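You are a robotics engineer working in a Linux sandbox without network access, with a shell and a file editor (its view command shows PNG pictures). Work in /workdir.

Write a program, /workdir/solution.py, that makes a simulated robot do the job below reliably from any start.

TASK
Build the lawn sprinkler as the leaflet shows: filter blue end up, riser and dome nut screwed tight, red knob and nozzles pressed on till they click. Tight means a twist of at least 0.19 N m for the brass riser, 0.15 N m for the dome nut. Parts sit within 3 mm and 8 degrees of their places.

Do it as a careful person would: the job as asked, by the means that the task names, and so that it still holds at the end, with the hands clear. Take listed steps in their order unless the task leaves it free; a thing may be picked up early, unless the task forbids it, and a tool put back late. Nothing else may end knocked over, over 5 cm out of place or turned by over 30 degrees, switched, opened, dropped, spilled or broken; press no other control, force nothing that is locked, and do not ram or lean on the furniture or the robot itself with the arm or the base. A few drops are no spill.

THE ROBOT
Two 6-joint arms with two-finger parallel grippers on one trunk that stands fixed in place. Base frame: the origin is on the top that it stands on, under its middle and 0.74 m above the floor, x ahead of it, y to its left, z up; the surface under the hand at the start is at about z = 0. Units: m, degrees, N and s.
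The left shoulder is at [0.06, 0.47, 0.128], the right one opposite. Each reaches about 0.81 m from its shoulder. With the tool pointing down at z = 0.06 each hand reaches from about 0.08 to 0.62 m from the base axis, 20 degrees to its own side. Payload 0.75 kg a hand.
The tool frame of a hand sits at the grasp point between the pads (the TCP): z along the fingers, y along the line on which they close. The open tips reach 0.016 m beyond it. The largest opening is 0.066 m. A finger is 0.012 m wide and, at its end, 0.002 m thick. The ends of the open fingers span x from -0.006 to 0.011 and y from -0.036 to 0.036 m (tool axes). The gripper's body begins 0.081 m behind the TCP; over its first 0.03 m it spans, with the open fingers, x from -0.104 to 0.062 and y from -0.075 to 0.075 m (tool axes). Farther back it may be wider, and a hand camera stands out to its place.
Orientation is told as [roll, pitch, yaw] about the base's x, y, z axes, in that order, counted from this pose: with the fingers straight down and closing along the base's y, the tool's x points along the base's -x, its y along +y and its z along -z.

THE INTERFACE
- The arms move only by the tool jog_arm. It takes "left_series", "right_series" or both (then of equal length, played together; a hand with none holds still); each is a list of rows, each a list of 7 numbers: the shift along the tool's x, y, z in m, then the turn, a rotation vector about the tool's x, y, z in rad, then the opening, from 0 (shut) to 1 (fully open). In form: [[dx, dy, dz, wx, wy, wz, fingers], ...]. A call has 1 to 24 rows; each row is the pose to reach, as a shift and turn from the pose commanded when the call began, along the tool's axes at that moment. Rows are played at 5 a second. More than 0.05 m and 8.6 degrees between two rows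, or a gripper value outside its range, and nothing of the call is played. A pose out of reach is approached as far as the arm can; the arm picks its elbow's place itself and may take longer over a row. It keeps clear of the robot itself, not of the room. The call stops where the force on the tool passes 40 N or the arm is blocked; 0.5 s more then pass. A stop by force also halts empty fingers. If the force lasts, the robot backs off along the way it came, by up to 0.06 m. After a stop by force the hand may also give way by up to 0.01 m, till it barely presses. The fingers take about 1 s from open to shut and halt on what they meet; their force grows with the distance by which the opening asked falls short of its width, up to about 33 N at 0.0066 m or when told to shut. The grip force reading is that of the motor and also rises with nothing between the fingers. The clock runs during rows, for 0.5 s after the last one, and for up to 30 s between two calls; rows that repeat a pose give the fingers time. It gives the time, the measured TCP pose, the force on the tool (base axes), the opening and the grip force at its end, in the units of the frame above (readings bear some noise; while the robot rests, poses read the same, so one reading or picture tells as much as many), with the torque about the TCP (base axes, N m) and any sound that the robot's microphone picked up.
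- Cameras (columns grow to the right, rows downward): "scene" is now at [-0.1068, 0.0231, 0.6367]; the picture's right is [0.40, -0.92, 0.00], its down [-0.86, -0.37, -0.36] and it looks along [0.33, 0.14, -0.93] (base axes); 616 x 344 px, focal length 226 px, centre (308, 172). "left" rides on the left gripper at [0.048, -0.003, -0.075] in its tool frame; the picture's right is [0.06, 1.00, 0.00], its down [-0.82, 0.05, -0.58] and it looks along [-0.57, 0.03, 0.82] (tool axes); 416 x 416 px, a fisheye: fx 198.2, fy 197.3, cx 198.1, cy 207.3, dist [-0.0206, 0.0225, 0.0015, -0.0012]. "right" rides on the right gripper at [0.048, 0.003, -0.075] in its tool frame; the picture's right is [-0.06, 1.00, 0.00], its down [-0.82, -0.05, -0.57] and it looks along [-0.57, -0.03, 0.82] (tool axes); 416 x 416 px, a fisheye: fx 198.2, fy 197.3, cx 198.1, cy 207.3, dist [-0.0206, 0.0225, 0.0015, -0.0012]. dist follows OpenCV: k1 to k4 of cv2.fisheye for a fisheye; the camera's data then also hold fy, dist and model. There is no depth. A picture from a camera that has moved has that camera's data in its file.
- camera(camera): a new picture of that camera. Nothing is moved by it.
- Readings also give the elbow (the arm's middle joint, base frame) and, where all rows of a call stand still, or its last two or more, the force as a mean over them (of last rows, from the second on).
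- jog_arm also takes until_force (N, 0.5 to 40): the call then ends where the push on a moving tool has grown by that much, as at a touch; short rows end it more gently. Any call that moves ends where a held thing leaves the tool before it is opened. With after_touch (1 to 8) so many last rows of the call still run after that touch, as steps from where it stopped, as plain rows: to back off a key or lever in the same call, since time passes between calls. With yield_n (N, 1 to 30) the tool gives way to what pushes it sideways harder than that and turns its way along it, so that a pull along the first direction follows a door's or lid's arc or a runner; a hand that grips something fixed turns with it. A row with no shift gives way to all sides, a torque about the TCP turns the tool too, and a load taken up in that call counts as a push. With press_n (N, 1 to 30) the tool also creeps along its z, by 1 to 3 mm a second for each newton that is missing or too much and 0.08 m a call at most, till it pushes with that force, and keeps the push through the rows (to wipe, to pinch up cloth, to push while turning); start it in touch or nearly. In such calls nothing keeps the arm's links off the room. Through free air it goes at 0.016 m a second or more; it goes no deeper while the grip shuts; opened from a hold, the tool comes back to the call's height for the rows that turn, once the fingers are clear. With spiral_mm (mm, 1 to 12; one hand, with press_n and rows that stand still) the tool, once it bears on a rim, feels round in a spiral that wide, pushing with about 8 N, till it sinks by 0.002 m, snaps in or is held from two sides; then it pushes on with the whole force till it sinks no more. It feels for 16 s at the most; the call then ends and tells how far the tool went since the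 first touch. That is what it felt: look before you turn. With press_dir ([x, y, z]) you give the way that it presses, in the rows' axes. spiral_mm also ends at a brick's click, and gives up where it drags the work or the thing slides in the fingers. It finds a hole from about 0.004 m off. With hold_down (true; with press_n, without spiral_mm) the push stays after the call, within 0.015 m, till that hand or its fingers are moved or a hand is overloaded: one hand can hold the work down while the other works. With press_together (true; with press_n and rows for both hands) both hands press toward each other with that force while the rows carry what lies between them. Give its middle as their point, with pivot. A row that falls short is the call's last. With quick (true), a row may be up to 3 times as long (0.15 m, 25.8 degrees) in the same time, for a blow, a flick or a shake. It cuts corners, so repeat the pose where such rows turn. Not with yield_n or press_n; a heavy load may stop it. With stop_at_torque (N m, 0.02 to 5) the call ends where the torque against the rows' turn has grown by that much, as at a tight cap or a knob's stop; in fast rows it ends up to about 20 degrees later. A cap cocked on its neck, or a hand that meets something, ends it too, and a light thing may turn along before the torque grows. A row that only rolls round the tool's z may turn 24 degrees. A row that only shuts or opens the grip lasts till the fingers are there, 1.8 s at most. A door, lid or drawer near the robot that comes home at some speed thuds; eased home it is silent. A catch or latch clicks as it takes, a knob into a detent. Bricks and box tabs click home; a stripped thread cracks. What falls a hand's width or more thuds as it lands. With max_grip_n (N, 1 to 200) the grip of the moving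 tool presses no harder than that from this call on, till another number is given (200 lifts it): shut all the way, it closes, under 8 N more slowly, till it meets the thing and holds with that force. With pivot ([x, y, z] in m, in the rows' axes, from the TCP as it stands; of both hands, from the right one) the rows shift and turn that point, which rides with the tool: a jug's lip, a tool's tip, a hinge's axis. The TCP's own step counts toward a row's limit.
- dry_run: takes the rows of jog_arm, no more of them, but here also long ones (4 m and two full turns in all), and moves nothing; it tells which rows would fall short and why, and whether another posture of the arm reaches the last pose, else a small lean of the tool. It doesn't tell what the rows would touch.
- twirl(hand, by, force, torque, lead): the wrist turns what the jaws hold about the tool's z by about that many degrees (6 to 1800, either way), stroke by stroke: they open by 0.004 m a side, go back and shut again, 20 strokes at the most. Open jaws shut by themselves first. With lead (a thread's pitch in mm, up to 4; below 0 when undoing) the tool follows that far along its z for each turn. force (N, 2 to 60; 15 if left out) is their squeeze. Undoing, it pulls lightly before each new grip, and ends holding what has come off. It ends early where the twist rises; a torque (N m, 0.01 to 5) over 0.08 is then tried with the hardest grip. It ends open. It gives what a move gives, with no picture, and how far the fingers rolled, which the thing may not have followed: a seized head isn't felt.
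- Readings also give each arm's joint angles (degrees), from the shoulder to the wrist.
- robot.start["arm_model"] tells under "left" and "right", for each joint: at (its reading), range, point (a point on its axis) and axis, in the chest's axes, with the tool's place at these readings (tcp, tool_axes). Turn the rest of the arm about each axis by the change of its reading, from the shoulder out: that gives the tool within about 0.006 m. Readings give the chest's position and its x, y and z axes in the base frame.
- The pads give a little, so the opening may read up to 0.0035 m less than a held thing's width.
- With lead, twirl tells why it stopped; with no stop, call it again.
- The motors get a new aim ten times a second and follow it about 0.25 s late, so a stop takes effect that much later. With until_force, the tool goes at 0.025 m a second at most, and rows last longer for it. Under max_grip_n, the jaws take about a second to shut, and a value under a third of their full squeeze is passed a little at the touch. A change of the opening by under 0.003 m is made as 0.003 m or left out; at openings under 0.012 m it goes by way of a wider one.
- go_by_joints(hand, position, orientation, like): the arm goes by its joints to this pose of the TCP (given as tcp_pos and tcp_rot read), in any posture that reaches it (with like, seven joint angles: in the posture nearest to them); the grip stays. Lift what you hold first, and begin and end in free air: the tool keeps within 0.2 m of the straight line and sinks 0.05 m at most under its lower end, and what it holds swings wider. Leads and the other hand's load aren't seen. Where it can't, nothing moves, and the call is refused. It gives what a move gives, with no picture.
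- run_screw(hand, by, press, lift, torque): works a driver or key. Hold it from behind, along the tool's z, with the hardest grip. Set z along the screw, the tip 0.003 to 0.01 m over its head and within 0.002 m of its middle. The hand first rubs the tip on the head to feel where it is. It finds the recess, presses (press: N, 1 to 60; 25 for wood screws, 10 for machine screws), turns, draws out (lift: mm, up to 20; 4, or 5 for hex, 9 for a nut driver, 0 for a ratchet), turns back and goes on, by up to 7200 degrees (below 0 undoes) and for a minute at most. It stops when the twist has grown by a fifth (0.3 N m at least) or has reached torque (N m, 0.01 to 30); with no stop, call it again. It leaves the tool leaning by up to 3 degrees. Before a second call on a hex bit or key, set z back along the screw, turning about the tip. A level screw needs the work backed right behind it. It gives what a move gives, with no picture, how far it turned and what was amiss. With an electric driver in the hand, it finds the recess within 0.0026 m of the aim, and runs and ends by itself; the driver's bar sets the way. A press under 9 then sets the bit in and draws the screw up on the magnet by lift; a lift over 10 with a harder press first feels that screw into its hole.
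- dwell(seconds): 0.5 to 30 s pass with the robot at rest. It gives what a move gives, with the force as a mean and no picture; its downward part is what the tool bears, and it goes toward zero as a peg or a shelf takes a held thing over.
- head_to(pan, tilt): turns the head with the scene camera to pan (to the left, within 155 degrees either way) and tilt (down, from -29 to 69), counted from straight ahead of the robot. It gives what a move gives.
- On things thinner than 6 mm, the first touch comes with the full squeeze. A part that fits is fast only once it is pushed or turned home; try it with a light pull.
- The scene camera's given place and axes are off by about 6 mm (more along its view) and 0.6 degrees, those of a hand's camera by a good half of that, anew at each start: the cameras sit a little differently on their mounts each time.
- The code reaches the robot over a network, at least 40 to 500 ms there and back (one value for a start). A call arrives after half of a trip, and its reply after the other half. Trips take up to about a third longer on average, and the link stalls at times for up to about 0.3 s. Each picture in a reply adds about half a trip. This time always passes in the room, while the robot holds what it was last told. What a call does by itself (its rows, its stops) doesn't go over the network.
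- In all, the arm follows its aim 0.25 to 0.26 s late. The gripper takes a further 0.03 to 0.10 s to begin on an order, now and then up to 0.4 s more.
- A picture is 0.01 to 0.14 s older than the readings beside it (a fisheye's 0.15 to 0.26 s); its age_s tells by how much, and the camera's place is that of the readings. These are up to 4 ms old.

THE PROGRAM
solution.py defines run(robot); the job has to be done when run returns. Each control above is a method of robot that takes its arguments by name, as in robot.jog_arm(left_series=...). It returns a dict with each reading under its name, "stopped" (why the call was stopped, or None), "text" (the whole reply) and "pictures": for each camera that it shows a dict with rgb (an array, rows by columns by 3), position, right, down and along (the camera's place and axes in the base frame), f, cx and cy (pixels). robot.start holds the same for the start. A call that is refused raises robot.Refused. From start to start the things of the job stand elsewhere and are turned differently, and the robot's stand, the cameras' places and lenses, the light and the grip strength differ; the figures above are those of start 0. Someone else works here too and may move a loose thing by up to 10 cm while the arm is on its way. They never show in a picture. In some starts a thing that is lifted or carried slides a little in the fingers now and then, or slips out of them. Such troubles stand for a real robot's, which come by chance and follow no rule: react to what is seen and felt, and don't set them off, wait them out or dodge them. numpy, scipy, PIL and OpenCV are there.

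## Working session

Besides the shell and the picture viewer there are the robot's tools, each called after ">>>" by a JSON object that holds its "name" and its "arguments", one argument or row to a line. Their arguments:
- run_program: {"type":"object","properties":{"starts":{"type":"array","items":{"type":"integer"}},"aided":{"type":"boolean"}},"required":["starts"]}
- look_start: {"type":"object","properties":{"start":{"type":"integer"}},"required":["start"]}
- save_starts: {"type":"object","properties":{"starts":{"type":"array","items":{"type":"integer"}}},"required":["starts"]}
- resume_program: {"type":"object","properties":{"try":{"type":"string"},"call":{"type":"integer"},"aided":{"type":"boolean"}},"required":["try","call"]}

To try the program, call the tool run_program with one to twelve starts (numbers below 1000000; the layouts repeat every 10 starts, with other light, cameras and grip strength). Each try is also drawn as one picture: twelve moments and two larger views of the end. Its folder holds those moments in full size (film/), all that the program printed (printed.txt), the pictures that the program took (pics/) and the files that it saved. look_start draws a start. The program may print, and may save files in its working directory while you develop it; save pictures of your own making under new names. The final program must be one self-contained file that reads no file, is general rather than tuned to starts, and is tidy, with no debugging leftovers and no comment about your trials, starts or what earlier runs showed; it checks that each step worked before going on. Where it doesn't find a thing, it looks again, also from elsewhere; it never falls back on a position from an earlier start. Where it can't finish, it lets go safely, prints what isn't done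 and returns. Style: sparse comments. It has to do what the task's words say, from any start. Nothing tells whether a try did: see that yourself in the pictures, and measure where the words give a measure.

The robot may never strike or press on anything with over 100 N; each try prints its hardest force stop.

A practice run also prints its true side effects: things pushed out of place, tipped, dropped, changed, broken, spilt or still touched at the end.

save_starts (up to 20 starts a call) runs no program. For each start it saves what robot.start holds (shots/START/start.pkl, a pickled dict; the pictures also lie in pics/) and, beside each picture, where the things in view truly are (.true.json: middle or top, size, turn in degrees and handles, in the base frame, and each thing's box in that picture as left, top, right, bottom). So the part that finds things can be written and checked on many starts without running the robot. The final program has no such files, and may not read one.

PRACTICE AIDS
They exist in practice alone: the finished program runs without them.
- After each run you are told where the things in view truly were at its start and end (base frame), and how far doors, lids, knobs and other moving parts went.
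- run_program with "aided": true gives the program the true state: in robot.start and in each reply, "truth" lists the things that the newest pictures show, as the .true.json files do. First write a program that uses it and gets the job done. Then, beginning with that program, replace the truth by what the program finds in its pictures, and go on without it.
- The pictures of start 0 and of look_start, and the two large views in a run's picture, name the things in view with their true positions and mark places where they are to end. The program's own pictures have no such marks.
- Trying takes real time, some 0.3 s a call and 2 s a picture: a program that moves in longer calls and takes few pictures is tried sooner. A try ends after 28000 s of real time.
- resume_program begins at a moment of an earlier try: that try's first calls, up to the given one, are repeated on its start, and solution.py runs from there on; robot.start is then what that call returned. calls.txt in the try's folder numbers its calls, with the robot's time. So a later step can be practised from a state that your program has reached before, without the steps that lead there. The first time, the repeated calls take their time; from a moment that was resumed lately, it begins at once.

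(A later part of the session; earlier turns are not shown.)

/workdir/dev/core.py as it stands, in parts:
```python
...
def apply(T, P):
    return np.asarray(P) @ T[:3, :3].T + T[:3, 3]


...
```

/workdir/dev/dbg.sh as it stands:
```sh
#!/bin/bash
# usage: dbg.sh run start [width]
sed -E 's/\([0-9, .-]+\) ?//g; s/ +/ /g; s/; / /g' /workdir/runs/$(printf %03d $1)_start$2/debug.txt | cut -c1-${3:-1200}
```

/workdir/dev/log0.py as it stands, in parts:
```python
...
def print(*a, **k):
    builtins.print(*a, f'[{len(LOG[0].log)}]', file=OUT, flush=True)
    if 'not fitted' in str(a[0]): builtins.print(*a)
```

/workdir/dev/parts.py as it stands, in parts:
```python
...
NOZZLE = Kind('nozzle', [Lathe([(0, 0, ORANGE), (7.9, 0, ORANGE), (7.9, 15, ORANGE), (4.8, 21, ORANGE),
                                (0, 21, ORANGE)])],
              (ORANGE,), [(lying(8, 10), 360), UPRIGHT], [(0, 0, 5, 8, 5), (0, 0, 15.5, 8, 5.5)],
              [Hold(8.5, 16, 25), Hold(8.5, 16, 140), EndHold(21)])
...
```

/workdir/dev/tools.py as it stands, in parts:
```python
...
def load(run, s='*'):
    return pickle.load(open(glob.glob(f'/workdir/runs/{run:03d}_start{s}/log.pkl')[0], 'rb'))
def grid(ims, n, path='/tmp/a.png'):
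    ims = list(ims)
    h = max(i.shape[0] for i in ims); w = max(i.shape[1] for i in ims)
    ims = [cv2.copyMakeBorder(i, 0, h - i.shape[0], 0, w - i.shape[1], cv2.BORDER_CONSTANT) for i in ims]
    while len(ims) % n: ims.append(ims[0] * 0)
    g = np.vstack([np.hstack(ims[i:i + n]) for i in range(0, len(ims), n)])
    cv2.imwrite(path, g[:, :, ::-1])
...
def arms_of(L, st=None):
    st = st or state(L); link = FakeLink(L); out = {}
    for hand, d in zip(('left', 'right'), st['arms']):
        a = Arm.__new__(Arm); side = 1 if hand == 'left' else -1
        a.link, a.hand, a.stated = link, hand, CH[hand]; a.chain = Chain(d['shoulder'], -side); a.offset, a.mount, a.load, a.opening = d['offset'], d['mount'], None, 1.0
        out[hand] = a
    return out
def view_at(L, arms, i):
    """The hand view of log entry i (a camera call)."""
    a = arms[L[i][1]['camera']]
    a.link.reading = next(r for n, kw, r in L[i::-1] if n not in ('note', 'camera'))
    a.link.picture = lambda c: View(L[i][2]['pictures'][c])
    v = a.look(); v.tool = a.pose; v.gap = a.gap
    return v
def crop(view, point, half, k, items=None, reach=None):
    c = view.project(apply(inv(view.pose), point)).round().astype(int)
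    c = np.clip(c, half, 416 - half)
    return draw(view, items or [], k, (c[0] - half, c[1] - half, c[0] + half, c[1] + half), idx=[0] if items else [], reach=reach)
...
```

```bash
cd /workdir/dev; ./dbg.sh 38 20 1500 | sed -n 8,9p; for s in 15 24; do echo == $s; ./dbg.sh 38 $s 700 | tail -n +8; done
```

```text
spin [10 10 11 10 9 8 3 7 7 8 8 9] take nozzle l 90 0.8 set [27. 24.]  take nozzle l -45 2.0 set [28. 28.] up take nozzle l -10 0.7 gate [-0.2 0.3] left [-0.2 -0.4 3.6] 0.0,-0.1 0.0,-0.2 1.1,-0.2 1.9,-0.3 2.2,-0.1 4.0,0.4 4.0,0.4 4.1,0.5 9 127.8 0 13 125.8 0 17 124.0 0 21 120.3 1  the nozzle is in place [1437]
spin [ 9 8 8 8 9 9 5 10 9 9 9 9] take nozzle l -45 2.1 set [24. 28.] up take nozzle l -17 0.8 gate [-0.1 -0.4] left [ 0.3 -1.4 9.9] -0.0,-0.2 -0.0,-0.1 0.0,-0.2 0.0,-0.2 0.1,0.0 0.1,0.0 0.3,0.0 0.5,0.2 0.5,0.2 0.6,0.0 0.8,0.0 0.7,0.3 1.0,0.3 1.2,0.1 2.2,0.1 2.8,0.2 3.7,0.5 5.0,0.3 7.7,0.7 gate [-0.3 -0.4] left [ 0.7 -1.6 10.6] -0.0,-0.2 0.0,-0.2 0.2,-0.1 0.3,-0.1 0.4,-0.1 0.5,-0.1 0.7,0.1 0.8,0.1 0.9,-0.0 1.0,-0.0 1.2,-0.1 1.5,-0.0 2.0,-0.1 2.4,-0.2 2.6,-0.3 3.8,-0.0 4.1,-0.0 4.6,0.1 5.0,0.1 8.5,0.3 gate [ 0.4 -0.5] left [ 0.2 -0.5 10.9] 0.0,-0.3 0.3,-0.4 0.3,-0.4 0.0,-0.0 0.1,-0.2 0.4,-0.4 0.5,-0.4 0.7,-0.4 0.8,-0.5 1.0,-0.5 1.1,-0.2 1.2,-0.2 1.5,-0.4 2.0,-0.1 2.1,-0.3 2.3,-0.1 9 137.3 0 2.9,-0.6 2.9,-0.6 3.2,-0.4 9 137.3 0 3.5,-0.7 3.7,-0.7 3.7,-0.6 9 137.5 0 gate [-0.3 -1.1] left [-0.8 -0.6 10.8] 0.1,-0.4 0.1,-0.3 0.2,-0.2 0.2,-0.2 0.2,-0.3 0.3,-0.3 0.4,-0.2 0.6,-0.2 1.2,-0.2 1.8,-0.1 2.0,-0.1 2.2,-0.1 2.6,-0.3 3.6,-0.1 3.9,0.0 4.8,0.1 8.4,0.9 gate [ 0.2 -1.1] left [-0.3 -1. 11.3] 0.1,-0.3 0.2,-0.3 0.3,-0.1 0.5,-0.1 0.4,-0.1 0.6,-0.1 0.8,0.1 2.4,-0.1 2.7,-0.1 3.4,0.2 4.4,0.4 4.8,0.5 5.8,0.7 6.2,0.7 7.7,1.0 gate [ 0.3 -0.2] left [-0.3 0.5 -1.6] -0.5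,2.3 0.1,2.5 0.5,2.5 1.7,2.5 2.8,2.6 4.1,2.9 4.9,3.0 6.2,3.6 6.7,3.1 7.9,3.5 the nozzle does not go on [2112]
== 15
take bush r -10 0.7 gate [ 0. -0.3] left [0.1 0.3 0.3]  rise 0.2 0.84 the bush is in place [1141]
take dome nut r 35 1.6 set [ 31. -11.] up take dome nut l 17 1.2 set [24. 21.] up take dome nut l 0 0.8 gate [-0.1 -0.1] left [-0.2 -0.6 6.7] felt [ 0.1 -0.9 6.1] r 159 4.8 r 298 3.2 r 299 1.9 r 298 2.4 r 304 2.2 r 299 -0.7 r 299 -2.2 -44:0.34  rise -0.6 0.84 the dome nut is in place [1446]
spin [9 9 9 8 8 7 3 7 7 8 8 8] take nozzle l 90 1.1 set [16. 32.]  take nozzle l 45 1.8 set [21. 28.] up take nozzle l -5 0.7 gate [ 0. -0.5] left [ 1.1 -0.2 3.7] -0.0,-0.0 0.1,-0.1 0.2,-0.1 1.5,-0.5 1.8,-0.5 2.0,-0.3 4.1,-0.5 4.0,-0.3 4.2,-0.5 9 128.0 0 13 127.0 0 17 124.6 0 21 120.9 1  the nozzle is in place [1622]
spin [8 8 8 8 8 8 4 8 8 8 8 8] take nozzle r 110 1.2 set [ 37. -21.]  take nozzle r -45 1.9 set [ 38. -21.] up take nozzle r -10 0.7 gate [0.2 0.3] left [-0.8 1.1 2.8] 0.0,-0.1 -0.0,-0.1 0.2,-0.1 0.7,0.1 0.8,0.1 3.2,0.7 3.2,0.9 3.3,0.9 9 126.1 0 13 123.8 0 17 119.5 1  the nozzle is in place [1794]
spin [9 9 8 8 7 7 3 7 8 8 9 9] take nozzle l -1 3.1 set [16. 32.]  take nozzle l 45 1.8 set [21. 28.] up take nozzle l -5 0.7 gate [ 0.2 -0.2] left [ 0.3 -0.3 3.8] 0.0,0.0 0.1,0.1 0.2,0.1 0.8,-0.0 0.9,-0.0 1.2,0.2 3.3,0.1 3.1,0.1 3.1,0.1 9 126.4 0 13 124.8 0 17 120.3 1  the nozzle is in place [1978]
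== 24
take bush r -5 0.7 set [35. -4.] up take bush l -5 1.1 gate [0. 0.1] left [ 0.1 -0.2 54.6] felt [-0.5 -0.9 0.7]  rise 0.3 0.74 the bush is in place [1106]
take rotor l -5 0.4 gate [ 0.2 -0.3] left [-0.2 0.4 -0.5]  rise -0.9 0.8 the rotor is in place [1252]
take bush r -5 0.7 set [31. -4.] up take bush l 0 1.2 the left arm was held up: stopped in row 18 (left hand): the held thing left the tool the commanded pose is now the measured one [1320]
rise inf 0.15 take bush l -10 1.5 gate [0.3 0.4] left [-0.3 -1.4 9.5] felt [ 0. -0.9 0.3]  rise -0.1 0.88 the bush is in place [1498]
take dome nut l -17 1.6 set [31. 24.] up take dome nut l 0 0.7 gate [0.2 0.3] left [-0.1 1.1 6. ] felt [-0.2 0.7 3. ] r 264 1.0 r 299 2.6 r 299 5.6 r 299 2.5 r 299 1.0 r 298 1.0 r 299 0.6 45:0.27 45:0.26 44:0.26 43:0.29 42:0.32  rise 0.1 0.7 the dome nut is in place [1780]
spin [8 8 8 8 8 7 3 7 7 7 8 8] take nozzle r 55 1.8 set [31. -4.] up take nozzle l -5 0.8 gate [ 0.2 -0.5] left [ 0.3 -0.5 7.5] -0.2,0.6 -0.0,1.0 -0.0,0.8 0.3,0.8 0.6,1.1 3.1,0.9 3.0,0.9 3.0,1.3 9 126.3 0 13 124.2 0 17 119.5 1  the nozzle is in place [1916]
spin [9 8 8 7 7 7 3 7 8 8 8 8] take nozzle l 110 1.3 set [48. 30.]  take nozzle l -45 2.0 set [42. 35.] up take nozzle l -10 0.6 gate [ 0.1 -0.2] left [ 0.3 -0.4 4.3] 0.1,-0.0 0.5,0.3 0.6,0.6 0.7,0.6 1.0,0.7 1.4,0.5 3.0,0.8 3.1,0.9 3.3,0.9 9 126.0 0 13 123.9 0 17 119.7 1  the nozzle is in place [2095]
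spin [9 9 8 8 7 7 2 7 7 7 8 9] take nozzle l -45 2.4 set [45. 31.] up take nozzle l 0 0.6 gate [ 0.5 -0.2] left [0.2 0.6 3.7] 0.1,-0.0 0.8,-0.4 1.7,-0.4 3.6,-0.5 3.6,-0.3 3.7,-0.3 9 129.2 0 3.6,0.7 3.6,0.6 3.7,0.5 9 127.7 0 13 126.7 0 17 125.0 0 21 120.9 1  the nozzle is in place [2235]
```

```bash
cd /workdir/dev; cat arm.py; cat nz.py; cat tools.py
```

```text
# ---------------------------------------------------------------- moving an arm

JAW = 0.066
STIFFNESS = np.array([1.25, 4.4, 4.0, 0.5, 1.7, 0.18])  # N m for each degree that a joint trails


class Trouble(Exception):
    """Something went wrong that a new attempt may mend."""


class Halt(Trouble):
    """A move ended before its last row."""


class Link:
    """The robot, its latest readings and the clicks heard so far."""

    def __init__(self, robot):
        self.robot, self.reading, self.clicks = robot, robot.start, 0

    def call(self, name, **arguments):
        try:
            self.reading = getattr(self.robot, name)(**arguments)
        except self.robot.Refused as refusal:
            raise Trouble(f'{name} was refused: {refusal}') from None
        heard = self.reading['text'].partition('heard')[2].partition('\n')[0]
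        self.clicks += 'click' in heard or 'snap' in heard
        return self.reading

    def picture(self, camera):
        return View(self.robot.camera(camera=camera)['pictures'][camera])


class Arm:
    """Postures and poses are the true ones, but for `read`, `goal` and `aim`, which are the motors'."""

    def __init__(self, link, hand):
        side = 1 if hand == 'left' else -1
        self.link, self.hand = link, hand
        self.stated = Chain([0.06, 0.47 * side, 0.128], -side)
        self.chain, self.offset = self.stated, np.zeros(6)
        self.mount = inv(self.stated.fk(self.read)) @ View(link.reading['pictures'][hand]).pose
        self.opening, self.load, self.grasp, self.held = 1.0, None, None, None
        self.aim = self.slack = None

    @property
    def read(self):
        """The joint readings, sharpened by those of the tool's pose."""
        q = read_joints(self.link.reading, self.hand)
        weight = np.repeat([15.0, 1.0], 3)
        J = self.stated.jacobian(q) * weight[:, None]
        miss = difference(read_pose(self.link.reading, self.hand), self.stated.fk(q)) * weight
        return q + np.degrees(np.linalg.solve(J.T @ J + np.eye(6), J.T @ miss))

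    @property
    def q(self):
        return self.read + self.offset

    @property
    def pose(self):
        return self.chain.fk(self.q)

    @property
    def end(self):
        """Where the lower end of the held thing is."""
        return apply(self.pose, self.grasp[:3, 3])

    @property
    def gap(self):
        return self.link.reading[self.hand + '_finger_gap']

    @property
    def empty(self):
        return self.gap < 4 * MM

    @property
    def torque(self):
        """What the last joint exerts, clockwise as seen from behind the hand."""
        return -float(np.dot(self.link.reading[self.hand + '_moment'], read_pose(self.link.reading, self.hand)[:3, 2]))

    def lag(self, q):
        """How far each joint trails its aim for its weight, and how far either way for its friction."""
        points, axes, T = self.stated.joints(q)
        elbow, wrist, tip = ((np.cross(p - points, -Z) * axes).sum(1) for p in (points[2], points[4], T[:3, 3]))
        sag = [0, -1.1 * elbow[1] - 1.3 * wrist[1] - 0.7 * tip[1], 0.05 - 1.9 * wrist[2] - 0.3 * tip[2],
               -2.7 * tip[3], -1.8 * tip[4], 0]
        drag = [0.22, 0.15 + 1.15 * abs(wrist[1]), 0.18 + 0.9 * abs(wrist[2]), 0.15, 0.1 + 1.1 * abs(tip[4]), 0.3]
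        return np.array(sag), np.array(drag)

    def sync(self):
        """Makes the commanded pose known, at the start and after a stop."""
        self.slack = np.zeros(6)
        self.aim = self.read + self.lag(self.read)[0]
        T = self.stated.fk(self.aim)
        self.link.call('go_by_joints', hand=self.hand, position=T[:3, 3].tolist(),
                       orientation=Rot.from_matrix(T[:3, :3] @ DOWN).as_euler('xyz', degrees=True).tolist(),
                       like=np.insert(self.aim, 2, 0).tolist())

    def rows(self, aims):
        D = inv(self.stated.fk(self.aim)) @ self.stated.fk(aims)
        rows = np.column_stack([D[:, :3, 3], rotvec(D[:, :3, :3]), np.full(len(D), self.opening)])
        return {self.hand + '_series': rows.tolist()}

    def play(self, aims, **options):
        for k in range(0, len(aims), 24):
            part = np.array(aims[k:k + 24])
            reply = self.link.call('jog_arm', **self.rows(part), **options)
            self.aim = part[-1]
            if reply['stopped'] or 'as far as the arm can' in reply['text']:
                self.sync()
                raise Halt(f'the {self.hand} arm was held up: {reply["stopped"] or "out of reach"}')

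    def drive(self, postures, push=np.zeros(3), rest=2):
        """Goes through postures, a row each; `push` is a force to exert at the end."""
        aims, last = [], self.read
        for goal in np.array(postures) - self.offset:
            sag, drag = self.lag(goal)
            self.slack = np.clip(self.slack + 4 * (goal - last), -drag, drag)
            aims.append(goal + sag + self.slack)
            last = goal
        aims[-1] = aims[-1] + self.chain.jacobian(postures[-1])[:3].T @ push / STIFFNESS
        aims = [self.aim] + aims
        d = difference(self.stated.fk(aims[1:]), self.stated.fk(aims[:-1]))
        counts = np.linalg.norm(d.reshape(-1, 2, 3), axis=2) // [0.046, 0.14] + 1
        self.play([aim for a, b, n in zip(aims, aims[1:], counts.max(1).astype(int)) for aim in np.linspace(a, b, n + 1)[1:]]
                  + aims[-1:] * rest)

    def nudge(self, shift, rows=1):
        """A small shift with no turn commanded, which the motors follow best."""
        drag = 0.8 * self.lag(self.read)[1]
        gain = np.degrees(np.linalg.inv(self.stated.jacobian(self.aim))[:, :3])
        effect = np.radians(self.chain.jacobian(self.q)[:3])
        slack, steps = np.clip(self.slack, -drag, drag), []
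        for part in np.linspace(0, shift, rows + 1)[1:]:
            step = part
            for _ in range(40):
                moved = slack + gain @ step - np.clip(slack + gain @ step, -drag, drag)
                step = step + 0.7 * (part - effect @ moved)
            steps.append(step)
        aims = self.stated.ik(shifted(self.stated.fk(self.aim), np.array(steps + [step])))
        if leeway(aims).min() < -3:
            raise Trouble(f'the {self.hand} arm cannot reach')
        self.slack = np.clip(slack + aims[-1] - self.aim, -drag, drag)
        self.play(aims)

    def follow(self, path, pace=0.04):
        """Follows a densely sampled path, by at most `pace` a row, easing in and out."""
        T = self.chain.fk(path)
        d = difference(T[1:], T[:-1])
        effort = np.maximum.reduce([np.linalg.norm(d[:, :3], axis=1) / pace, np.linalg.norm(d[:, 3:], axis=1) / 0.12,
                                    np.abs(np.diff(path, axis=0)).max(1) / 10])
        run = np.r_[0, np.cumsum(effort + 1e-9)]
        steps = np.cumsum(np.r_[0.6, np.ones(int(run[-1])), 0.4]) if run[-1] > 0.6 else np.ones(1)
        self.drive(np.column_stack([np.interp(steps / steps[-1] * run[-1], run, v) for v in path.T]))

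    def line(self, start, end, count=12):
        d = difference(end, start) * np.linspace(0, 1, count)[:, None]
        return self.chain.ik(frame(start[:3, 3] + d[:, :3], Rot.from_rotvec(d[:, 3:]).as_matrix() @ start[:3, :3]))

    def glide(self, pose, pace=0.012):
        path = self.line(self.pose, pose)
        if leeway(path).min() < -2.5:
            raise Trouble(f'the {self.hand} arm cannot reach')
        self.follow(path, pace)

    def centre(self, point, tip, axes=(1, 1, 0)):
        """Shifts along the given axes till the point `tip` of the tool is at `point`."""
        for _ in range(5):
            miss = (point - apply(self.pose, tip)) * axes
            self.link.robot.note(tag='creep', miss=miss, strain=-1)
            if np.linalg.norm(miss / [0.6, 0.6, 1.2]) < MM:
                return
            self.nudge(0.7 * miss)

    def feel(self, force):
        """Bears down on a rim and feels round for the hole."""
        down = self.stated.jacobian(self.read)[:3] @ np.linalg.solve(self.chain.jacobian(self.q), np.r_[-Z, 0, 0, 0])
        self.link.call('jog_arm', **self.rows([self.aim] * 3), press_n=force, spiral_mm=3,
                       press_dir=(unit(down) @ self.stated.fk(self.aim)[:3, :3]).tolist())
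        self.sync()

    def close_in(self, pose, tip, way=-Z, patience=3 * MM):
        """Creeps along `way` till the point `tip` of the tool is where `pose` has it, or till it is held up.

        Returns the distance that is left."""
        def miss():
            return apply(pose, tip) - apply(self.pose, tip)

        strain, whole = 0.0, miss() @ way
        while miss() @ way > 0.4 * MM and strain < patience:
            before = miss()
            left = before @ way
            stride = min(left + 0.2 * MM, np.clip(min(left / 4, (whole - left) / 3), 1.2 * MM, 3 * MM))
            self.nudge((0.6 if strain < MM else 0.2) * (before - left * way) + stride * way)
            short = stride - (left - miss() @ way)
            strain = strain + min(short, stride) if short > stride / 2 else max(0.0, 0.7 * strain + short)
            self.link.robot.note(tag='creep', miss=miss(), strain=strain)
        return miss() @ way

    def push(self, force):
        self.drive([self.q], -force * Z, 3)

    def roll(self, degrees, pace, rest=0, **options):
        """Turns the hand about its own axis, clockwise as seen from behind."""
        steps = np.linspace(0, degrees, int(abs(degrees) / pace) + 2)[1:]
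        aims = self.aim + np.r_[steps, [degrees] * rest][:, None] * self.chain.sense * np.eye(6)[5]
        for part in np.array_split(aims, int(abs(degrees) / 150) + 1):
            self.play(part, **options)

    def grip(self, gap, **options):
        self.opening = float(np.clip(gap / JAW, 0, 1))
        self.play([self.aim] * 2, **options)

    def look(self):
        """A picture from the hand, with the camera where it truly is."""
        view = self.link.picture(self.hand)
        view.pose = self.pose @ self.mount
        view.clutter = [(fingers(self.gap), inv(self.mount))]
        view.hide(fingers(self.gap), self.pose)
        if self.load:
            self.load.pose = self.pose @ self.grasp
        return view
from tools import *
import sys
def T(r):
    t = r.get('truth') or []; return t if isinstance(t, list) else t['things']
for s in sys.argv[2:]:
    L = load(int(sys.argv[1]), s); print('==', s); last = {}; line = []
    for i, (n, kw, r) in enumerate(L):
        if n == 'note' and kw['tag'] == 'mark' and kw.get('kind') == 'nozzle' and line: print(*line); line = []
        if n != 'jog_arm': continue
        for t in T(r): last[t['name']] = t
        rows = kw.get('left_series') or kw.get('right_series'); hand = 'left' if 'left_series' in kw else 'right'
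        tcp = np.array(r[hand + '_tcp_pos'])
        nz = [t for t in T(r) if 'nozzle' in t['name'] and np.linalg.norm(np.array(t['centre']) - tcp) < 0.03 and 0.1 < t['centre'][2] < 0.1425]
        if not nz or len(rows) != 4 or r[hand + '_finger_gap'] > 0.02: continue
        t, ro, nut = nz[0], last['sprinkler rotor'], last['dome nut']
        d = (np.array(t['centre']) - nut['centre']) * 1000
        if not line: line.append(i)
        F = np.array(r[hand + '_wrist_force']); e = unit(d * [1, 1, 0])
        line.append(f"|r{np.hypot(*d[:2]):.0f} t{np.radians(wrap(bearing(d) - ro['yaw'] - 60 + 30, 60) - 30) * 68 if 0 else np.radians(wrap(bearing(d) - ro['yaw'], 60)) * 68:.0f} z{t['centre'][2] * 1000:.0f} {t['tilt']}/{ro['tilt']}/{last['sprinkler foot']['tilt']} F{F[2]:.0f},{-F @ e:.0f}" + '*' * ('heard' in r['text']))
    print(*line)
import numpy as np, cv2, pickle, glob, json
from scipy.spatial.transform import Rotation as Rot
from scipy.optimize import least_squares
def load(run, s='*'):
    return pickle.load(open(glob.glob(f'/workdir/runs/{run:03d}_start{s}/log.pkl')[0], 'rb'))
def grid(ims, n, path='/tmp/a.png'):
    ims = list(ims)
    h = max(i.shape[0] for i in ims); w = max(i.shape[1] for i in ims)
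    ims = [cv2.copyMakeBorder(i, 0, h - i.shape[0], 0, w - i.shape[1], cv2.BORDER_CONSTANT) for i in ims]
    while len(ims) % n: ims.append(ims[0] * 0)
    g = np.vstack([np.hstack(ims[i:i + n]) for i in range(0, len(ims), n)])
    cv2.imwrite(path, g[:, :, ::-1])
def up(im, k): return cv2.resize(np.ascontiguousarray(im), None, fx=k, fy=k, interpolation=cv2.INTER_CUBIC)
from core import *
def draw(view, items, k=4, box=None, idx=None, reach=None, flip=True, all_edges=False):
    im = up(view.rgb.astype(np.uint8), k)
    for i in (range(len(items)) if idx is None else idx):
        if not any(s.traced for s in items[i][0]): continue
        P, px, nrm, col = outline(view, items, i)
        for q in px: cv2.circle(im, tuple(np.round(((q + 0.5) * k - 0.5) * 16).astype(int)), 14, (255, 0, 255), -1, cv2.LINE_AA, 4)
        if reach and len(px):
            off, w = find_edges(view, px, nrm, col, reach)
            for q, ww in zip(px + off[:, None] * nrm, w):
                if ww > 0.15: cv2.circle(im, tuple(np.round(((q + 0.5) * k - 0.5) * 16).astype(int)), 10, (0, 255, 255), -1, cv2.LINE_AA, 4)
    if box: im = im[box[1] * k:box[3] * k, box[0] * k:box[2] * k]
    return im[::-1, ::-1] if flip else im
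def devfit(views, make, x0, reaches=(12, 8, 5, 3, 2, 2), prior=None, scale=None, verbose=False):
    """make(x) -> for each view a list of items. Geometry may depend on x: residual = distance of edge points to new outline."""
    from scipy.spatial import cKDTree
    x = np.array(x0, float)
    for reach in reaches:
        obs = []
        for v, items in zip(views, make(x)):
            for i in range(len(items)):
                if not any(s.traced for s in items[i][0]): continue
                P, px, nrm, col = outline(v, items, i)
                if len(px) == 0: continue
                off, w = find_edges(v, px, nrm, col, reach)
                ok = w > 0.15
                obs.append((views.index(v), i, px[ok], nrm[ok], off[ok], w[ok], P[ok], items[i]))
        def raw(v, item):
            solids, T = item; P = []; D = []
            for s in solids:
                if s.traced:
                    A = T @ s.T; p, d = s.contour(inv(A)[:3, 3], 2.0 * np.linalg.norm(apply(A, s.centre)) / v.f[0]); P.append(apply(A, p)); D.append(d @ A[:3, :3].T)
            return np.vstack(P), np.vstack(D)
        def res(y):
            M = make(y); out = []
            for vi, i, px, nrm, off, w, P0, _ in obs:
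                P, D = raw(views[vi], M[vi][i])
                j = cKDTree(P).query(P0)[1]
                Q = P[j] + D[j] * ((P0 - P[j]) * D[j]).sum(1, keepdims=True)
                out.append(((views[vi].project(Q) - px) * nrm).sum(1) - off)
            return np.concatenate(out)
        r0 = res(x); W = np.concatenate([o[5] for o in obs])
        J = np.column_stack([np.clip((res(x + np.eye(len(x))[k] * 0.02) - r0) / 0.02, -8, 8) for k in range(len(x))])
        dx = np.zeros(len(x)); pw = np.full(len(x), 1e-3) if prior is None else 1 / np.array(prior, float) ** 2
        for it in range(8):
            r = r0 + J @ dx; c = max(0.35, reach / (2 + 2 * it))
            w = W / (1 + (r / c) ** 2)
            H = J.T @ (J * w[:, None]) / 0.5 + np.diag(pw)
            dx = -np.linalg.solve(H, J.T @ (w * r0) / 0.5 + pw * (x - x0))
        x = x + dx
        if verbose: print(reach, len(r), np.median(np.abs(r)).round(3))
    return x, np.sqrt(np.diag(np.linalg.inv(H))), np.median(np.abs(r))
def mt(x): return frame(np.array(x[:3]) * MM, Rot.from_rotvec(np.radians(x[3:6])).as_matrix())
np.set_printoptions(precision=2, suppress=True, linewidth=180)
for _f in ('kin','parts','sight','arm','room','gauge','scout','hands','job'): exec(open(f'/workdir/dev/{_f}.py').read())
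CH = {'left': Chain([0.06, 0.47, 0.128], -1), 'right': Chain([0.06, -0.47, 0.128], 1)}
PAL = np.array([[0,0,0],[0,255,0],[255,255,0],[255,0,0],[255,130,0],[0,80,255],[255,255,255],[150,60,160],[30,30,70],[0,0,0]], float)
def classes(v): return (v.colour @ PAL).clip(0, 255).astype(np.uint8)
def start(s): return pickle.load(open(f'/workdir/shots/{s}/start.pkl', 'rb'))
def plot(series, w=420, h=300, title=''):
    im = np.full((h, w, 3), 255, np.uint8); allv = np.concatenate([np.asarray(s) for s in series]); lo, hi = allv.min() - 1e-3, allv.max() + 1e-3
    for s, c in zip(series, [(200, 0, 0), (0, 0, 220), (0, 150, 0), (150, 0, 150), (0, 0, 0), (200, 150, 0)]):
        P = np.column_stack([10 + np.arange(len(s)) * (w - 20) / (len(s) - 1), h - 10 - (np.asarray(s) - lo) / (hi - lo) * (h - 35)]).astype(np.int32)
        cv2.polylines(im, [P], False, c, 1, cv2.LINE_AA)
        for p in P: cv2.circle(im, tuple(map(int, p)), 2, c, -1)
    cv2.putText(im, f'{title} range {hi - lo:.2f}', (5, 15), 0, 0.5, (0, 0, 0)); return im
KINDS = {k.name: k for k in (FOOT, KNOB, FILTER, RISER, BUSH, ROTOR, NUT, NOZZLE, BOARD)}
class FakeLink:
    def __init__(s, L): s.reading = L[0][2]; s.robot = s; s.L = L
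    def note(s, **k): pass
def state(L, name=None):
    return [kw for n, kw, r in L if n == 'note' and kw.get('tag') == 'state' and name in (None, kw['name'])][-1]
def arms_of(L, st=None):
    st = st or state(L); link = FakeLink(L); out = {}
    for hand, d in zip(('left', 'right'), st['arms']):
        a = Arm.__new__(Arm); side = 1 if hand == 'left' else -1
        a.link, a.hand, a.stated = link, hand, CH[hand]; a.chain = Chain(d['shoulder'], -side); a.offset, a.mount, a.load, a.opening = d['offset'], d['mount'], None, 1.0
        out[hand] = a
    return out
def view_at(L, arms, i):
    """The hand view of log entry i (a camera call)."""
    a = arms[L[i][1]['camera']]
    a.link.reading = next(r for n, kw, r in L[i::-1] if n not in ('note', 'camera'))
    a.link.picture = lambda c: View(L[i][2]['pictures'][c])
    v = a.look(); v.tool = a.pose; v.gap = a.gap
    return v
def crop(view, point, half, k, items=None, reach=None):
    c = view.project(apply(inv(view.pose), point)).round().astype(int)
    c = np.clip(c, half, 416 - half)
    return draw(view, items or [], k, (c[0] - half, c[1] - half, c[0] + half, c[1] + half), idx=[0] if items else [], reach=reach)
def world(L, name):
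    st = state(L, name); arms = list(arms_of(L, st).values())
    for a in arms: a.link.reading = L[0][2]
    room = Room(arms); room.leaflet = st['leaflet']
    for d in st['things']:
        t = Thing(KINDS[d['kind']], d['pose']); vars(t).update({k: v for k, v in d.items() if k != 'kind'}); room.things.append(t)
    for t in room.things: t.base = None if t.base is None else room.things[t.base]
    return room, Job(arms[0].link, room, Scout(arms[0].link, room))
```

```bash
cd /workdir/dev; export PYTHONPATH=$PYTHONPATH:.; ls -la ../runs/038_start20/ | head; cat > /tmp/q.py <<'E'
from tools import *
L = load(38, 20)
def T(r):
    t = r.get('truth') or []; return t if isinstance(t, list) else t['things']
ims=[]
for i in range(1380, 1800):
    n, kw, r = L[i]
    if n == 'camera':
        tt = {t['name']: t for t in T(r)}
        print(i, kw, [(t['name'][:9], (np.array(t['centre'])*1000).round().astype(int).tolist(), t['yaw'], t['tilt']) for t in T(r) if t['centre'][2] > 0.09 and ('rotor' in t['name'] or 'nozzle' in t['name'] or 'nut' in t['name'])])
        ims.append((i, r['pictures'][kw['camera']]['rgb']))
    if n == 'note' and kw['tag'] in ('mark','foot') : print('   ', i, kw['tag'], kw.get('kind'), round(kw['quality'],2), kw['count'], (kw['pose'][:3,3]*1000).round(1), (kw['was'][:3,3]*1000).round(1))
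pickle.dump(ims, open('/tmp/ims.pkl','wb'))
E
python3 /tmp/q.py
```

```text
total 164668
drwxr-xr-x  4 agent agent      4096 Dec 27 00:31 .
drwxr-xr-x 57 agent agent      4096 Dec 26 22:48 ..
-rw-r--r--  1 agent agent    107874 Jan  1  1970 calls.txt
-rw-r--r--  1 agent agent     15221 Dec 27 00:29 debug.txt
drwxr-xr-x  2 agent agent      4096 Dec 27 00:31 film
-rw-r--r--  1 agent agent   1582981 Jan  1  1970 film.png
-rw-r--r--  1 agent agent 166757506 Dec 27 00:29 log.pkl
drwxr-xr-x  2 agent agent     20480 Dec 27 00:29 pics
-rw-r--r--  1 agent agent        59 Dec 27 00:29 printed.txt
    1380 foot rotor 0.94 285 [206.4  88.5 101.3] [206.4  88.5 102. ]
    1381 mark nozzle 1.0 32 [193.8 155.2 133.1] [193.9 155.4 133.6]
1440 {'camera': 'left'} [('sprinkler', [220, 85, 118], -110.0, 0), ('spray noz', [192, 157, 137], 10.0, 3), ('dome nut', [204, 91, 151], 175.0, 0)]
1444 {'camera': 'left'} [('sprinkler', [220, 85, 118], -110.0, 0), ('spray noz', [192, 157, 137], 10.0, 3), ('dome nut', [204, 91, 151], 175.0, 0)]
1459 {'camera': 'left'} [('sprinkler', [220, 85, 118], -110.0, 0), ('spray noz', [192, 157, 137], 10.0, 3), ('dome nut', [204, 91, 151], 175.0, 0)]
1473 {'camera': 'left'} [('sprinkler', [220, 85, 118], -110.0, 0), ('spray noz', [192, 157, 137], 10.0, 3), ('dome nut', [204, 91, 151], 175.0, 0)]
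1477 {'camera': 'left'} [('sprinkler', [220, 85, 118], -110.0, 0), ('spray noz', [192, 157, 137], 10.0, 3), ('dome nut', [204, 91, 151], 175.0, 0)]
1491 {'camera': 'left'} [('sprinkler', [220, 85, 118], -110.0, 0), ('spray noz', [192, 157, 137], 10.0, 3), ('spray noz', [167, 53, 153], 20.0, 180), ('dome nut', [204, 91, 151], 175.0, 0)]
    1493 foot None 0.93 139 [206.5  88.4  -0.3] [206.4  88.5   0. ]
    1494 foot rotor 0.87 122 [207.8  88.1 102.6] [206.5  88.4 102. ]
    1495 mark nozzle 1.0 30 [155.4  44.5 133.6] [154.2  45.  133.6]
1576 {'camera': 'left'} [('sprinkler', [221, 87, 118], -105.0, 0), ('spray noz', [187, 157, 137], 14.0, 2), ('spray noz', [169, 54, 152], 19.0, 175), ('dome nut', [204, 91, 151], 175.0, 0)]
    1578 foot None 0.92 140 [205.9  88.4  -0.3] [206.5  88.4   0. ]
    1579 foot rotor 0.86 145 [207.3  89.2 102. ] [205.9  88.4 102. ]
    1580 mark nozzle 0.99 37 [158.7  41.6 133.9] [157.3  40.9 133.6]
1685 {'camera': 'left'} [('sprinkler', [221, 88, 118], -102.0, 0), ('spray noz', [183, 156, 137], 18.0, 2), ('spray noz', [172, 49, 151], 18.0, 175), ('dome nut', [204, 91, 151], 175.0, 0)]
    1687 foot None 0.89 142 [206.3  88.3  -0.2] [205.9  88.4   0. ]
    1688 foot rotor 0.86 152 [207.4  88.9 102. ] [206.3  88.3 102. ]
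    1689 mark nozzle 1.0 30 [161.5  38.6 133.9] [160.5  38.  133.6]
1757 {'camera': 'left'} [('sprinkler', [221, 90, 118], -92.0, 0), ('spray noz', [172, 150, 137], 28.0, 1), ('spray noz', [175, 46, 151], 18.0, 177), ('dome nut', [203, 91, 151], 175.0, 0)]
    1759 foot None 0.84 137 [206.2  87.8  -0.4] [206.3  88.3   0. ]
    1760 foot rotor 0.85 138 [207.3  88.  101.7] [206.2  87.8 102. ]
    1761 mark nozzle 0.83 24 [171.1  30.6 133.8] [170.   30.2 133.6]
```

```bash
cd /workdir/dev; export PYTHONPATH=$PYTHONPATH:.; cat > /tmp/q.py <<'E'
from tools import *
L = load(38, 20)
def T(r):
    t = r.get('truth') or []; return t if isinstance(t, list) else t['things']
arms = arms_of(L)
ims=[]
for i, (n, kw, r) in enumerate(L[:1500]):
    if n == 'note' and kw['tag'] in ('spot','refresh') and kw['kind']=='nozzle' and (kw['tag']=='spot' or i>1430):
        print(i, kw['tag'], round(kw.get('score',0),2), round(kw['quality'],2), kw['count'], (kw['pose'][:3,3]*1000).round(), kw['pose'][:3,2].round(2))
    if n == 'note' and kw['tag']=='inhand' and i>1430: print(i, 'inhand', np.round(kw['quality'],2), kw['count'])
for i in (1440,1444,1459,1473,1477,1491):
    v = view_at(L, arms, i)
    ims.append(crop(v, apply(v.tool, [0,0,0.02 if i in (1459,1491) else 0.04]), 60, 3))
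grid(ims, 3)
E
python3 /tmp/q.py; cat sight.py
```

```text
182 spot 1.0 0.99 45 [214. 212.   8.] [-0.96 -0.26 -0.  ]
183 spot 0.91 0.59 46 [206. 210.   0.] [-0.  0.  1.]
184 spot 0.48 0.68 46 [197. 208.   8.] [0.96 0.26 0.  ]
185 spot 0.34 0.61 45 [206. 210.   0.] [-0.  0.  1.]
188 spot 0.99 0.7 89 [196. 207.   7.] [ 0.97  0.23 -0.  ]
189 spot 0.86 0.49 92 [206. 211.  -0.] [-0.  0.  1.]
190 spot 0.42 0.96 88 [214. 212.   7.] [-0.97 -0.26 -0.  ]
193 spot 1.0 0.99 45 [291. 192.   8.] [-0.99  0.11  0.  ]
194 spot 0.88 0.51 45 [284. 195.  -0.] [0. 0. 1.]
195 spot 0.55 0.38 45 [277. 196.  -0.] [-0. -0.  1.]
196 spot 0.48 0.99 45 [291. 192.   8.] [-0.99  0.11  0.  ]
199 spot 1.0 0.99 86 [291. 191.   6.] [-0.99  0.1   0.  ]
200 spot 0.65 0.38 89 [285. 193.  -3.] [-0.  0.  1.]
201 spot 0.37 0.89 88 [291. 191.   6.] [-0.99  0.12  0.  ]
202 spot 0.2 0.32 92 [278. 195.   0.] [0. 0. 1.]
205 spot 0.99 0.99 48 [191. 527.   8.] [ 0.89 -0.45  0.  ]
206 spot 0.8 0.62 50 [199. 523.   0.] [-0. -0.  1.]
207 spot 0.67 0.69 50 [198. 523.   0.] [-0. -0.  1.]
208 spot 0.54 0.99 49 [191. 527.   8.] [ 0.89 -0.46  0.  ]
211 spot 0.99 0.99 91 [191. 527.   7.] [ 0.89 -0.46  0.  ]
212 spot 0.76 0.46 100 [202. 522.   1.] [-0. -0.  1.]
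213 spot 0.5 0.99 90 [191. 528.   7.] [ 0.89 -0.46  0.  ]
214 spot 0.34 0.47 101 [202. 522.   1.] [-0. -0.  1.]
1441 refresh 0 0.95 63 [200. 208.   7.] [ 0.96  0.28 -0.  ]
1445 refresh 0 0.79 66 [200. 208.   6.] [ 0.96  0.28 -0.  ]
1460 inhand [0.96 0.94] 49
1474 refresh 0 0.91 33 [242. 275.   1.] [-0. -0.  1.]
1478 refresh 0 0.97 45 [242. 275.   3.] [0. 0. 1.]
1492 inhand [0.95 0.96] 46


# ---------------------------------------------------------------- finding and measuring

def spread_out(points, spots, ground=None):
    """Points of a thing for each of many (x, y, heading) places."""
    a = np.radians(spots[:, 2:])
    c, s = np.cos(a), np.sin(a)
    P = np.stack([spots[:, :1] + c * points[:, 0] - s * points[:, 1],
                  spots[:, 1:2] + s * points[:, 0] + c * points[:, 1], points[:, 2] + 0 * a], -1)
    return P + ground(P.mean(1))[:, None, None] * Z if ground else P


def tint(views, points, colour, past_dark=True):
    """Mean score of a colour over each row of points, and the share of them that was in sight."""
    total = seen = share = 0
    for view in views:
        P = apply(inv(view.pose), points)
        px = view.project(P)
        weight = view.inside(px) * (P[..., 2] > 0.01) * view.sample(view.free, px)
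        score = view.sample(view.colour[..., colour], px)
        if past_dark:
            weight = weight * np.maximum(score, 1 - view.sample(view.colour[..., DARK], px))
        total, seen = total + (weight * score).sum(-1), seen + weight.sum(-1)
        share = np.maximum(share, weight.mean(-1))
    return total / np.maximum(seen, 1e-6), share


def likeness(views, marks, spots, ground=None):
    total = 0
    for k, (colour, inner, outer) in enumerate(marks):
        inside, share = tint(views, spread_out(inner, spots, ground), colour)
        outside = tint(views, spread_out(outer, spots, ground), colour)[0]
        total = total + (inside - outside) * ramp(share, 0.15, 0.8) * (0.25 if k else 1)
    return total / (0.75 + 0.25 * len(marks))


def climb(score, spot, steps, rounds=4):
    moves = np.array(np.meshgrid(*[(0, -1, 1) if s else (0,) for s in steps])).reshape(3, -1).T * steps
    for _ in range(rounds):
        values = score(spot + moves)
        spot, moves = spot + moves[values.argmax()], moves * 0.62
    return values.max(), spot


def place_of(spot):
    return frame([spot[0], spot[1], 0], turn(Z, spot[2]))


def scan(views, kind, centre, radius, allowed=None, count=4, ground=None):
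    """Likely poses of a kind of thing on the table around a point, as (score, pose), best first."""
    found = []
    for stance in kind.stances:
        line = np.arange(-radius, radius, stance.cell)
        spots = np.stack(np.meshgrid(centre[0] + line, centre[1] + line, [0.0]), -1).reshape(-1, 3)
        spots = spots[np.linalg.norm(spots[:, :2] - centre[:2], axis=1) <= radius]
        hint = tint(views, spread_out(stance.core, spots, ground), stance.marks[0][0], False)[0]
        spots = spots[np.argsort(-hint)[:min(1500, (hint > 0.15).sum())]]
        if allowed and len(spots):
            spots = spots[allowed(spots * [1, 1, 0])]
        if not len(spots):
            continue
        step = 15 if kind.bulk[:, 3].max() + np.ptp(kind.bulk[:, :3]) > 0.05 else 30
        spots = np.vstack([spots + [0, 0, a] for a in np.arange(0, max(stance.period, 1), step)])
        score = partial(likeness, views, stance.marks, ground=ground)
        values = score(spots)
        for _ in range(count):
            k = values.argmax()
            if values[k] < 0.1:
                break
            value, spot = climb(score, spots[k], np.array([stance.cell, stance.cell, step * bool(stance.period)]) / 2)
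            found.append((value, place_of(spot) @ stance.pose))
            values[np.linalg.norm(spots[:, :2] - spots[k, :2], axis=1) < 0.015] = 0
    return sorted(found, key=lambda f: -f[0])


def find_leaflet(view):
    """Score and pose of the leaflet, found by its green drawings."""
    a = np.radians(np.arange(0, 360, 45))

    def rings(grow, add):
        u = DRAWINGS[:, :1] + (DRAWINGS[:, 2:3] * grow + add) * np.cos(a)
        v = DRAWINGS[:, 1:2] + (DRAWINGS[:, 3:] * grow + add) * np.sin(a)
        return np.stack([0.095 - v * 0.5, u, v * 0.866], -1).reshape(-1, 3)

    inner, outer = rings(0.6, 0), rings(1, 0.012)
    score = partial(likeness, [view], [(GREEN, inner, outer)])
    spots, yaws = [np.zeros((0, 3))], np.arange(0, 360, 4.0)
    _, _, stats, middles = cv2.connectedComponentsWithStats((view.colour[..., GREEN] > 0.5).astype(np.uint8))
    blobs = [k for k in np.argsort(-stats[:, 4])[1:16] if stats[k, 4] > 8]
    for ray in view.rays(middles[blobs]) @ view.pose[:3, :3].T:
        for mark in inner.reshape(-1, len(a), 3).mean(1)[[0, 2, 6, 7]]:
            if ray[2] < -0.2:
                p = view.pose[:3, 3] + ray * (mark[2] - view.pose[2, 3]) / ray[2]
                spots.append(np.column_stack([(p - about('z', yaws) @ mark)[:, :2], yaws]))
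    spots = np.vstack(spots)
    facing = ((view.pose[:2, 3] - spots[:, :2]) * heading(spots[:, 2])[:2].T).sum(1) > -0.35
    spots = spots[facing & (np.linalg.norm(spots[:, :2] - [0.15, 0], axis=1) < 0.75)]
    if not len(spots):
        return 0.0, None
    value, spot = max((climb(score, s, np.array([0.008, 0.008, 2]), 6) for s in spots[np.argsort(-score(spots))[:8]]),
                      key=lambda f: f[0])
    return value, place_of(spot)


Fit = namedtuple('Fit', 'pose quality count information')


def fit(views, solids, pose, spread, axes=np.eye(3), pivot=(0, 0, 0), reaches=(6, 3, 2, 2), span=1.0):
    """Moves a model till its outline lies on the pictures' edges.

    `spread` tells how far it may be off along and about `axes`, in mm and degrees.
    Only what lies within `span` of the pivot counts."""
    centre = apply(pose, pivot)
    prior = 1 / np.maximum(np.r_[np.array(spread[:3]) * MM, np.radians(spread[3:])], 1e-6) ** 2
    x, now = np.zeros(6), pose
    for reach in reaches:
        J, offset, match = [], [], []
        for view in views:
            P, px, normal, colour = outline(view, [(solids, inv(view.pose) @ now)] + view.clutter, 0)
            near = np.linalg.norm(apply(view.pose, P) - apply(now, pivot), axis=1) < span
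            P, px, normal, colour = P[near], px[near], normal[near], colour[:, near]
            if len(P):
                o, m = find_edges(view, px, normal, colour, reach)
                g = np.stack([((view.project(P + 1e-5 * e) - px) * normal).sum(1) / 1e-5
                              for e in axes.T @ view.pose[:3, :3]], 1)
                lever = (apply(view.pose, P) - apply(now, pivot)) @ axes
                J.append(np.hstack([g, np.cross(lever, g)]))
                offset.append(o)
                match.append(m)
        if sum(map(len, J)) < 6:
            return Fit(pose, 0.0, 0, np.zeros((6, 6)))
        J, offset, match = np.vstack(J), np.concatenate(offset), np.concatenate(match)
        trust = ramp(match, 0.08, 0.4) * min(1, 40 * len(views) / len(J)) / 0.35 ** 2
        step = np.zeros(6)
        for k in range(8):
            weight = trust / (1 + ((J @ step - offset) / max(0.45, reach / (1.5 + k))) ** 2)
            H = J.T @ (J * weight[:, None])
            step = np.linalg.solve(H + np.diag(prior), J.T @ (weight * offset) - prior * x)
        x = x + step
        R = Rot.from_rotvec(axes @ x[3:]).as_matrix()
        now = frame(centre + axes @ x[:3] + R @ (pose[:3, 3] - centre), R @ pose[:3, :3])
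    good = (match > 0.1) / (1 + ((J @ step - offset) / 1.0) ** 4)
    return Fit(now, float(good.mean()), len(J), H)


def showing(view, solids, pose, colour):
    """How well the picture has a colour where a model's visible faces have it."""
    T = inv(view.pose) @ pose
    corners = view.project(np.vstack([apply(T @ s.T, s.contour(inv(T @ s.T)[:3, 3], 0.02)[0]) for s in solids]))
    low, high = np.clip(corners.min(0), 0, view.size - 1), np.clip(corners.max(0), 0, view.size - 1)
    px = np.stack(np.meshgrid(*[np.arange(a, b, max(0.5, (b - a) / 120)) for a, b in zip(low, high)]), -1).reshape(-1, 2)
    px = px[view.inside(px)]
    _, colours, owner = cast([(solids, T)] + view.clutter, view.rays(px))
    px = px[(owner == 0) & (colours == colour)]
    return float(view.sample(view.colour[..., colour], px).mean()) if len(px) > 4 else 0.0
```

View /tmp/a.png

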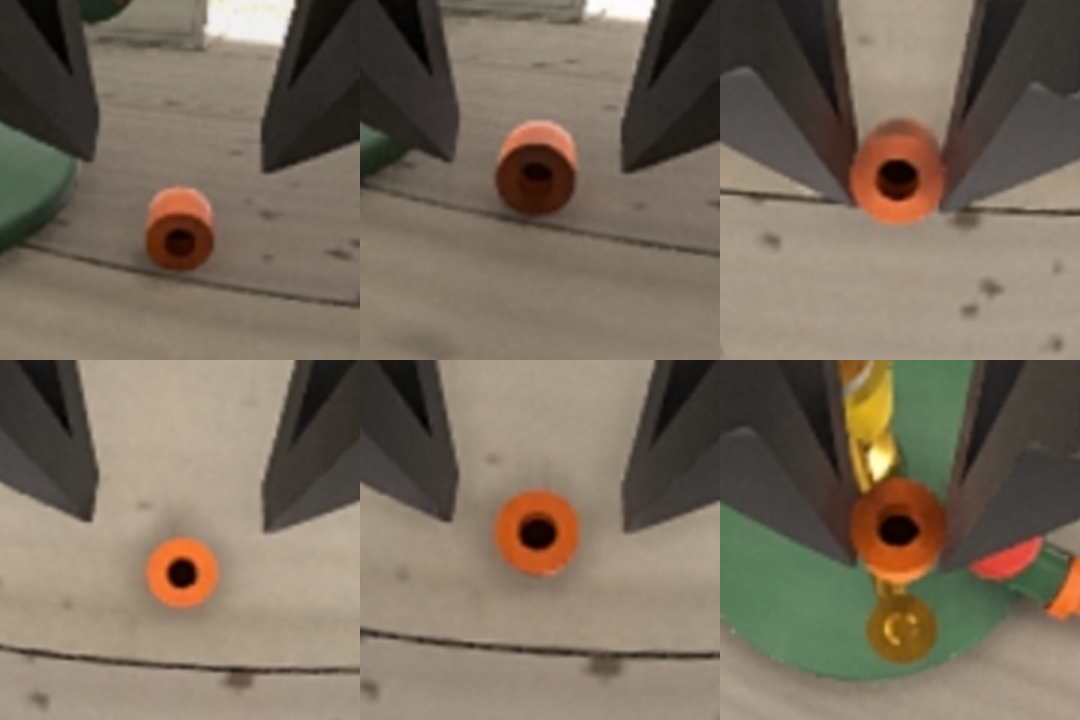

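```bash
cd /workdir/dev; export PYTHONPATH=$PYTHONPATH:.; cat > /tmp/q.py <<'E'
from tools import *
ims=[]
for s in (15, 24):
    L = load(38, s); arms = arms_of(L); k=0
    for i, (n, kw, r) in enumerate(L):
        if n == 'note' and kw['tag'] == 'pregrasp' and kw['kind']=='nozzle' and k<6:
            j = next(j for j in range(i, i+4) if L[j][0]=='camera'); v = view_at(L, arms, j); k+=1
            ims.append(crop(v, apply(kw['pose'], NOZZLE.middle), 30, 3))
grid(ims, 6)
E
python3 /tmp/q.py
```

```text
(no output)
```

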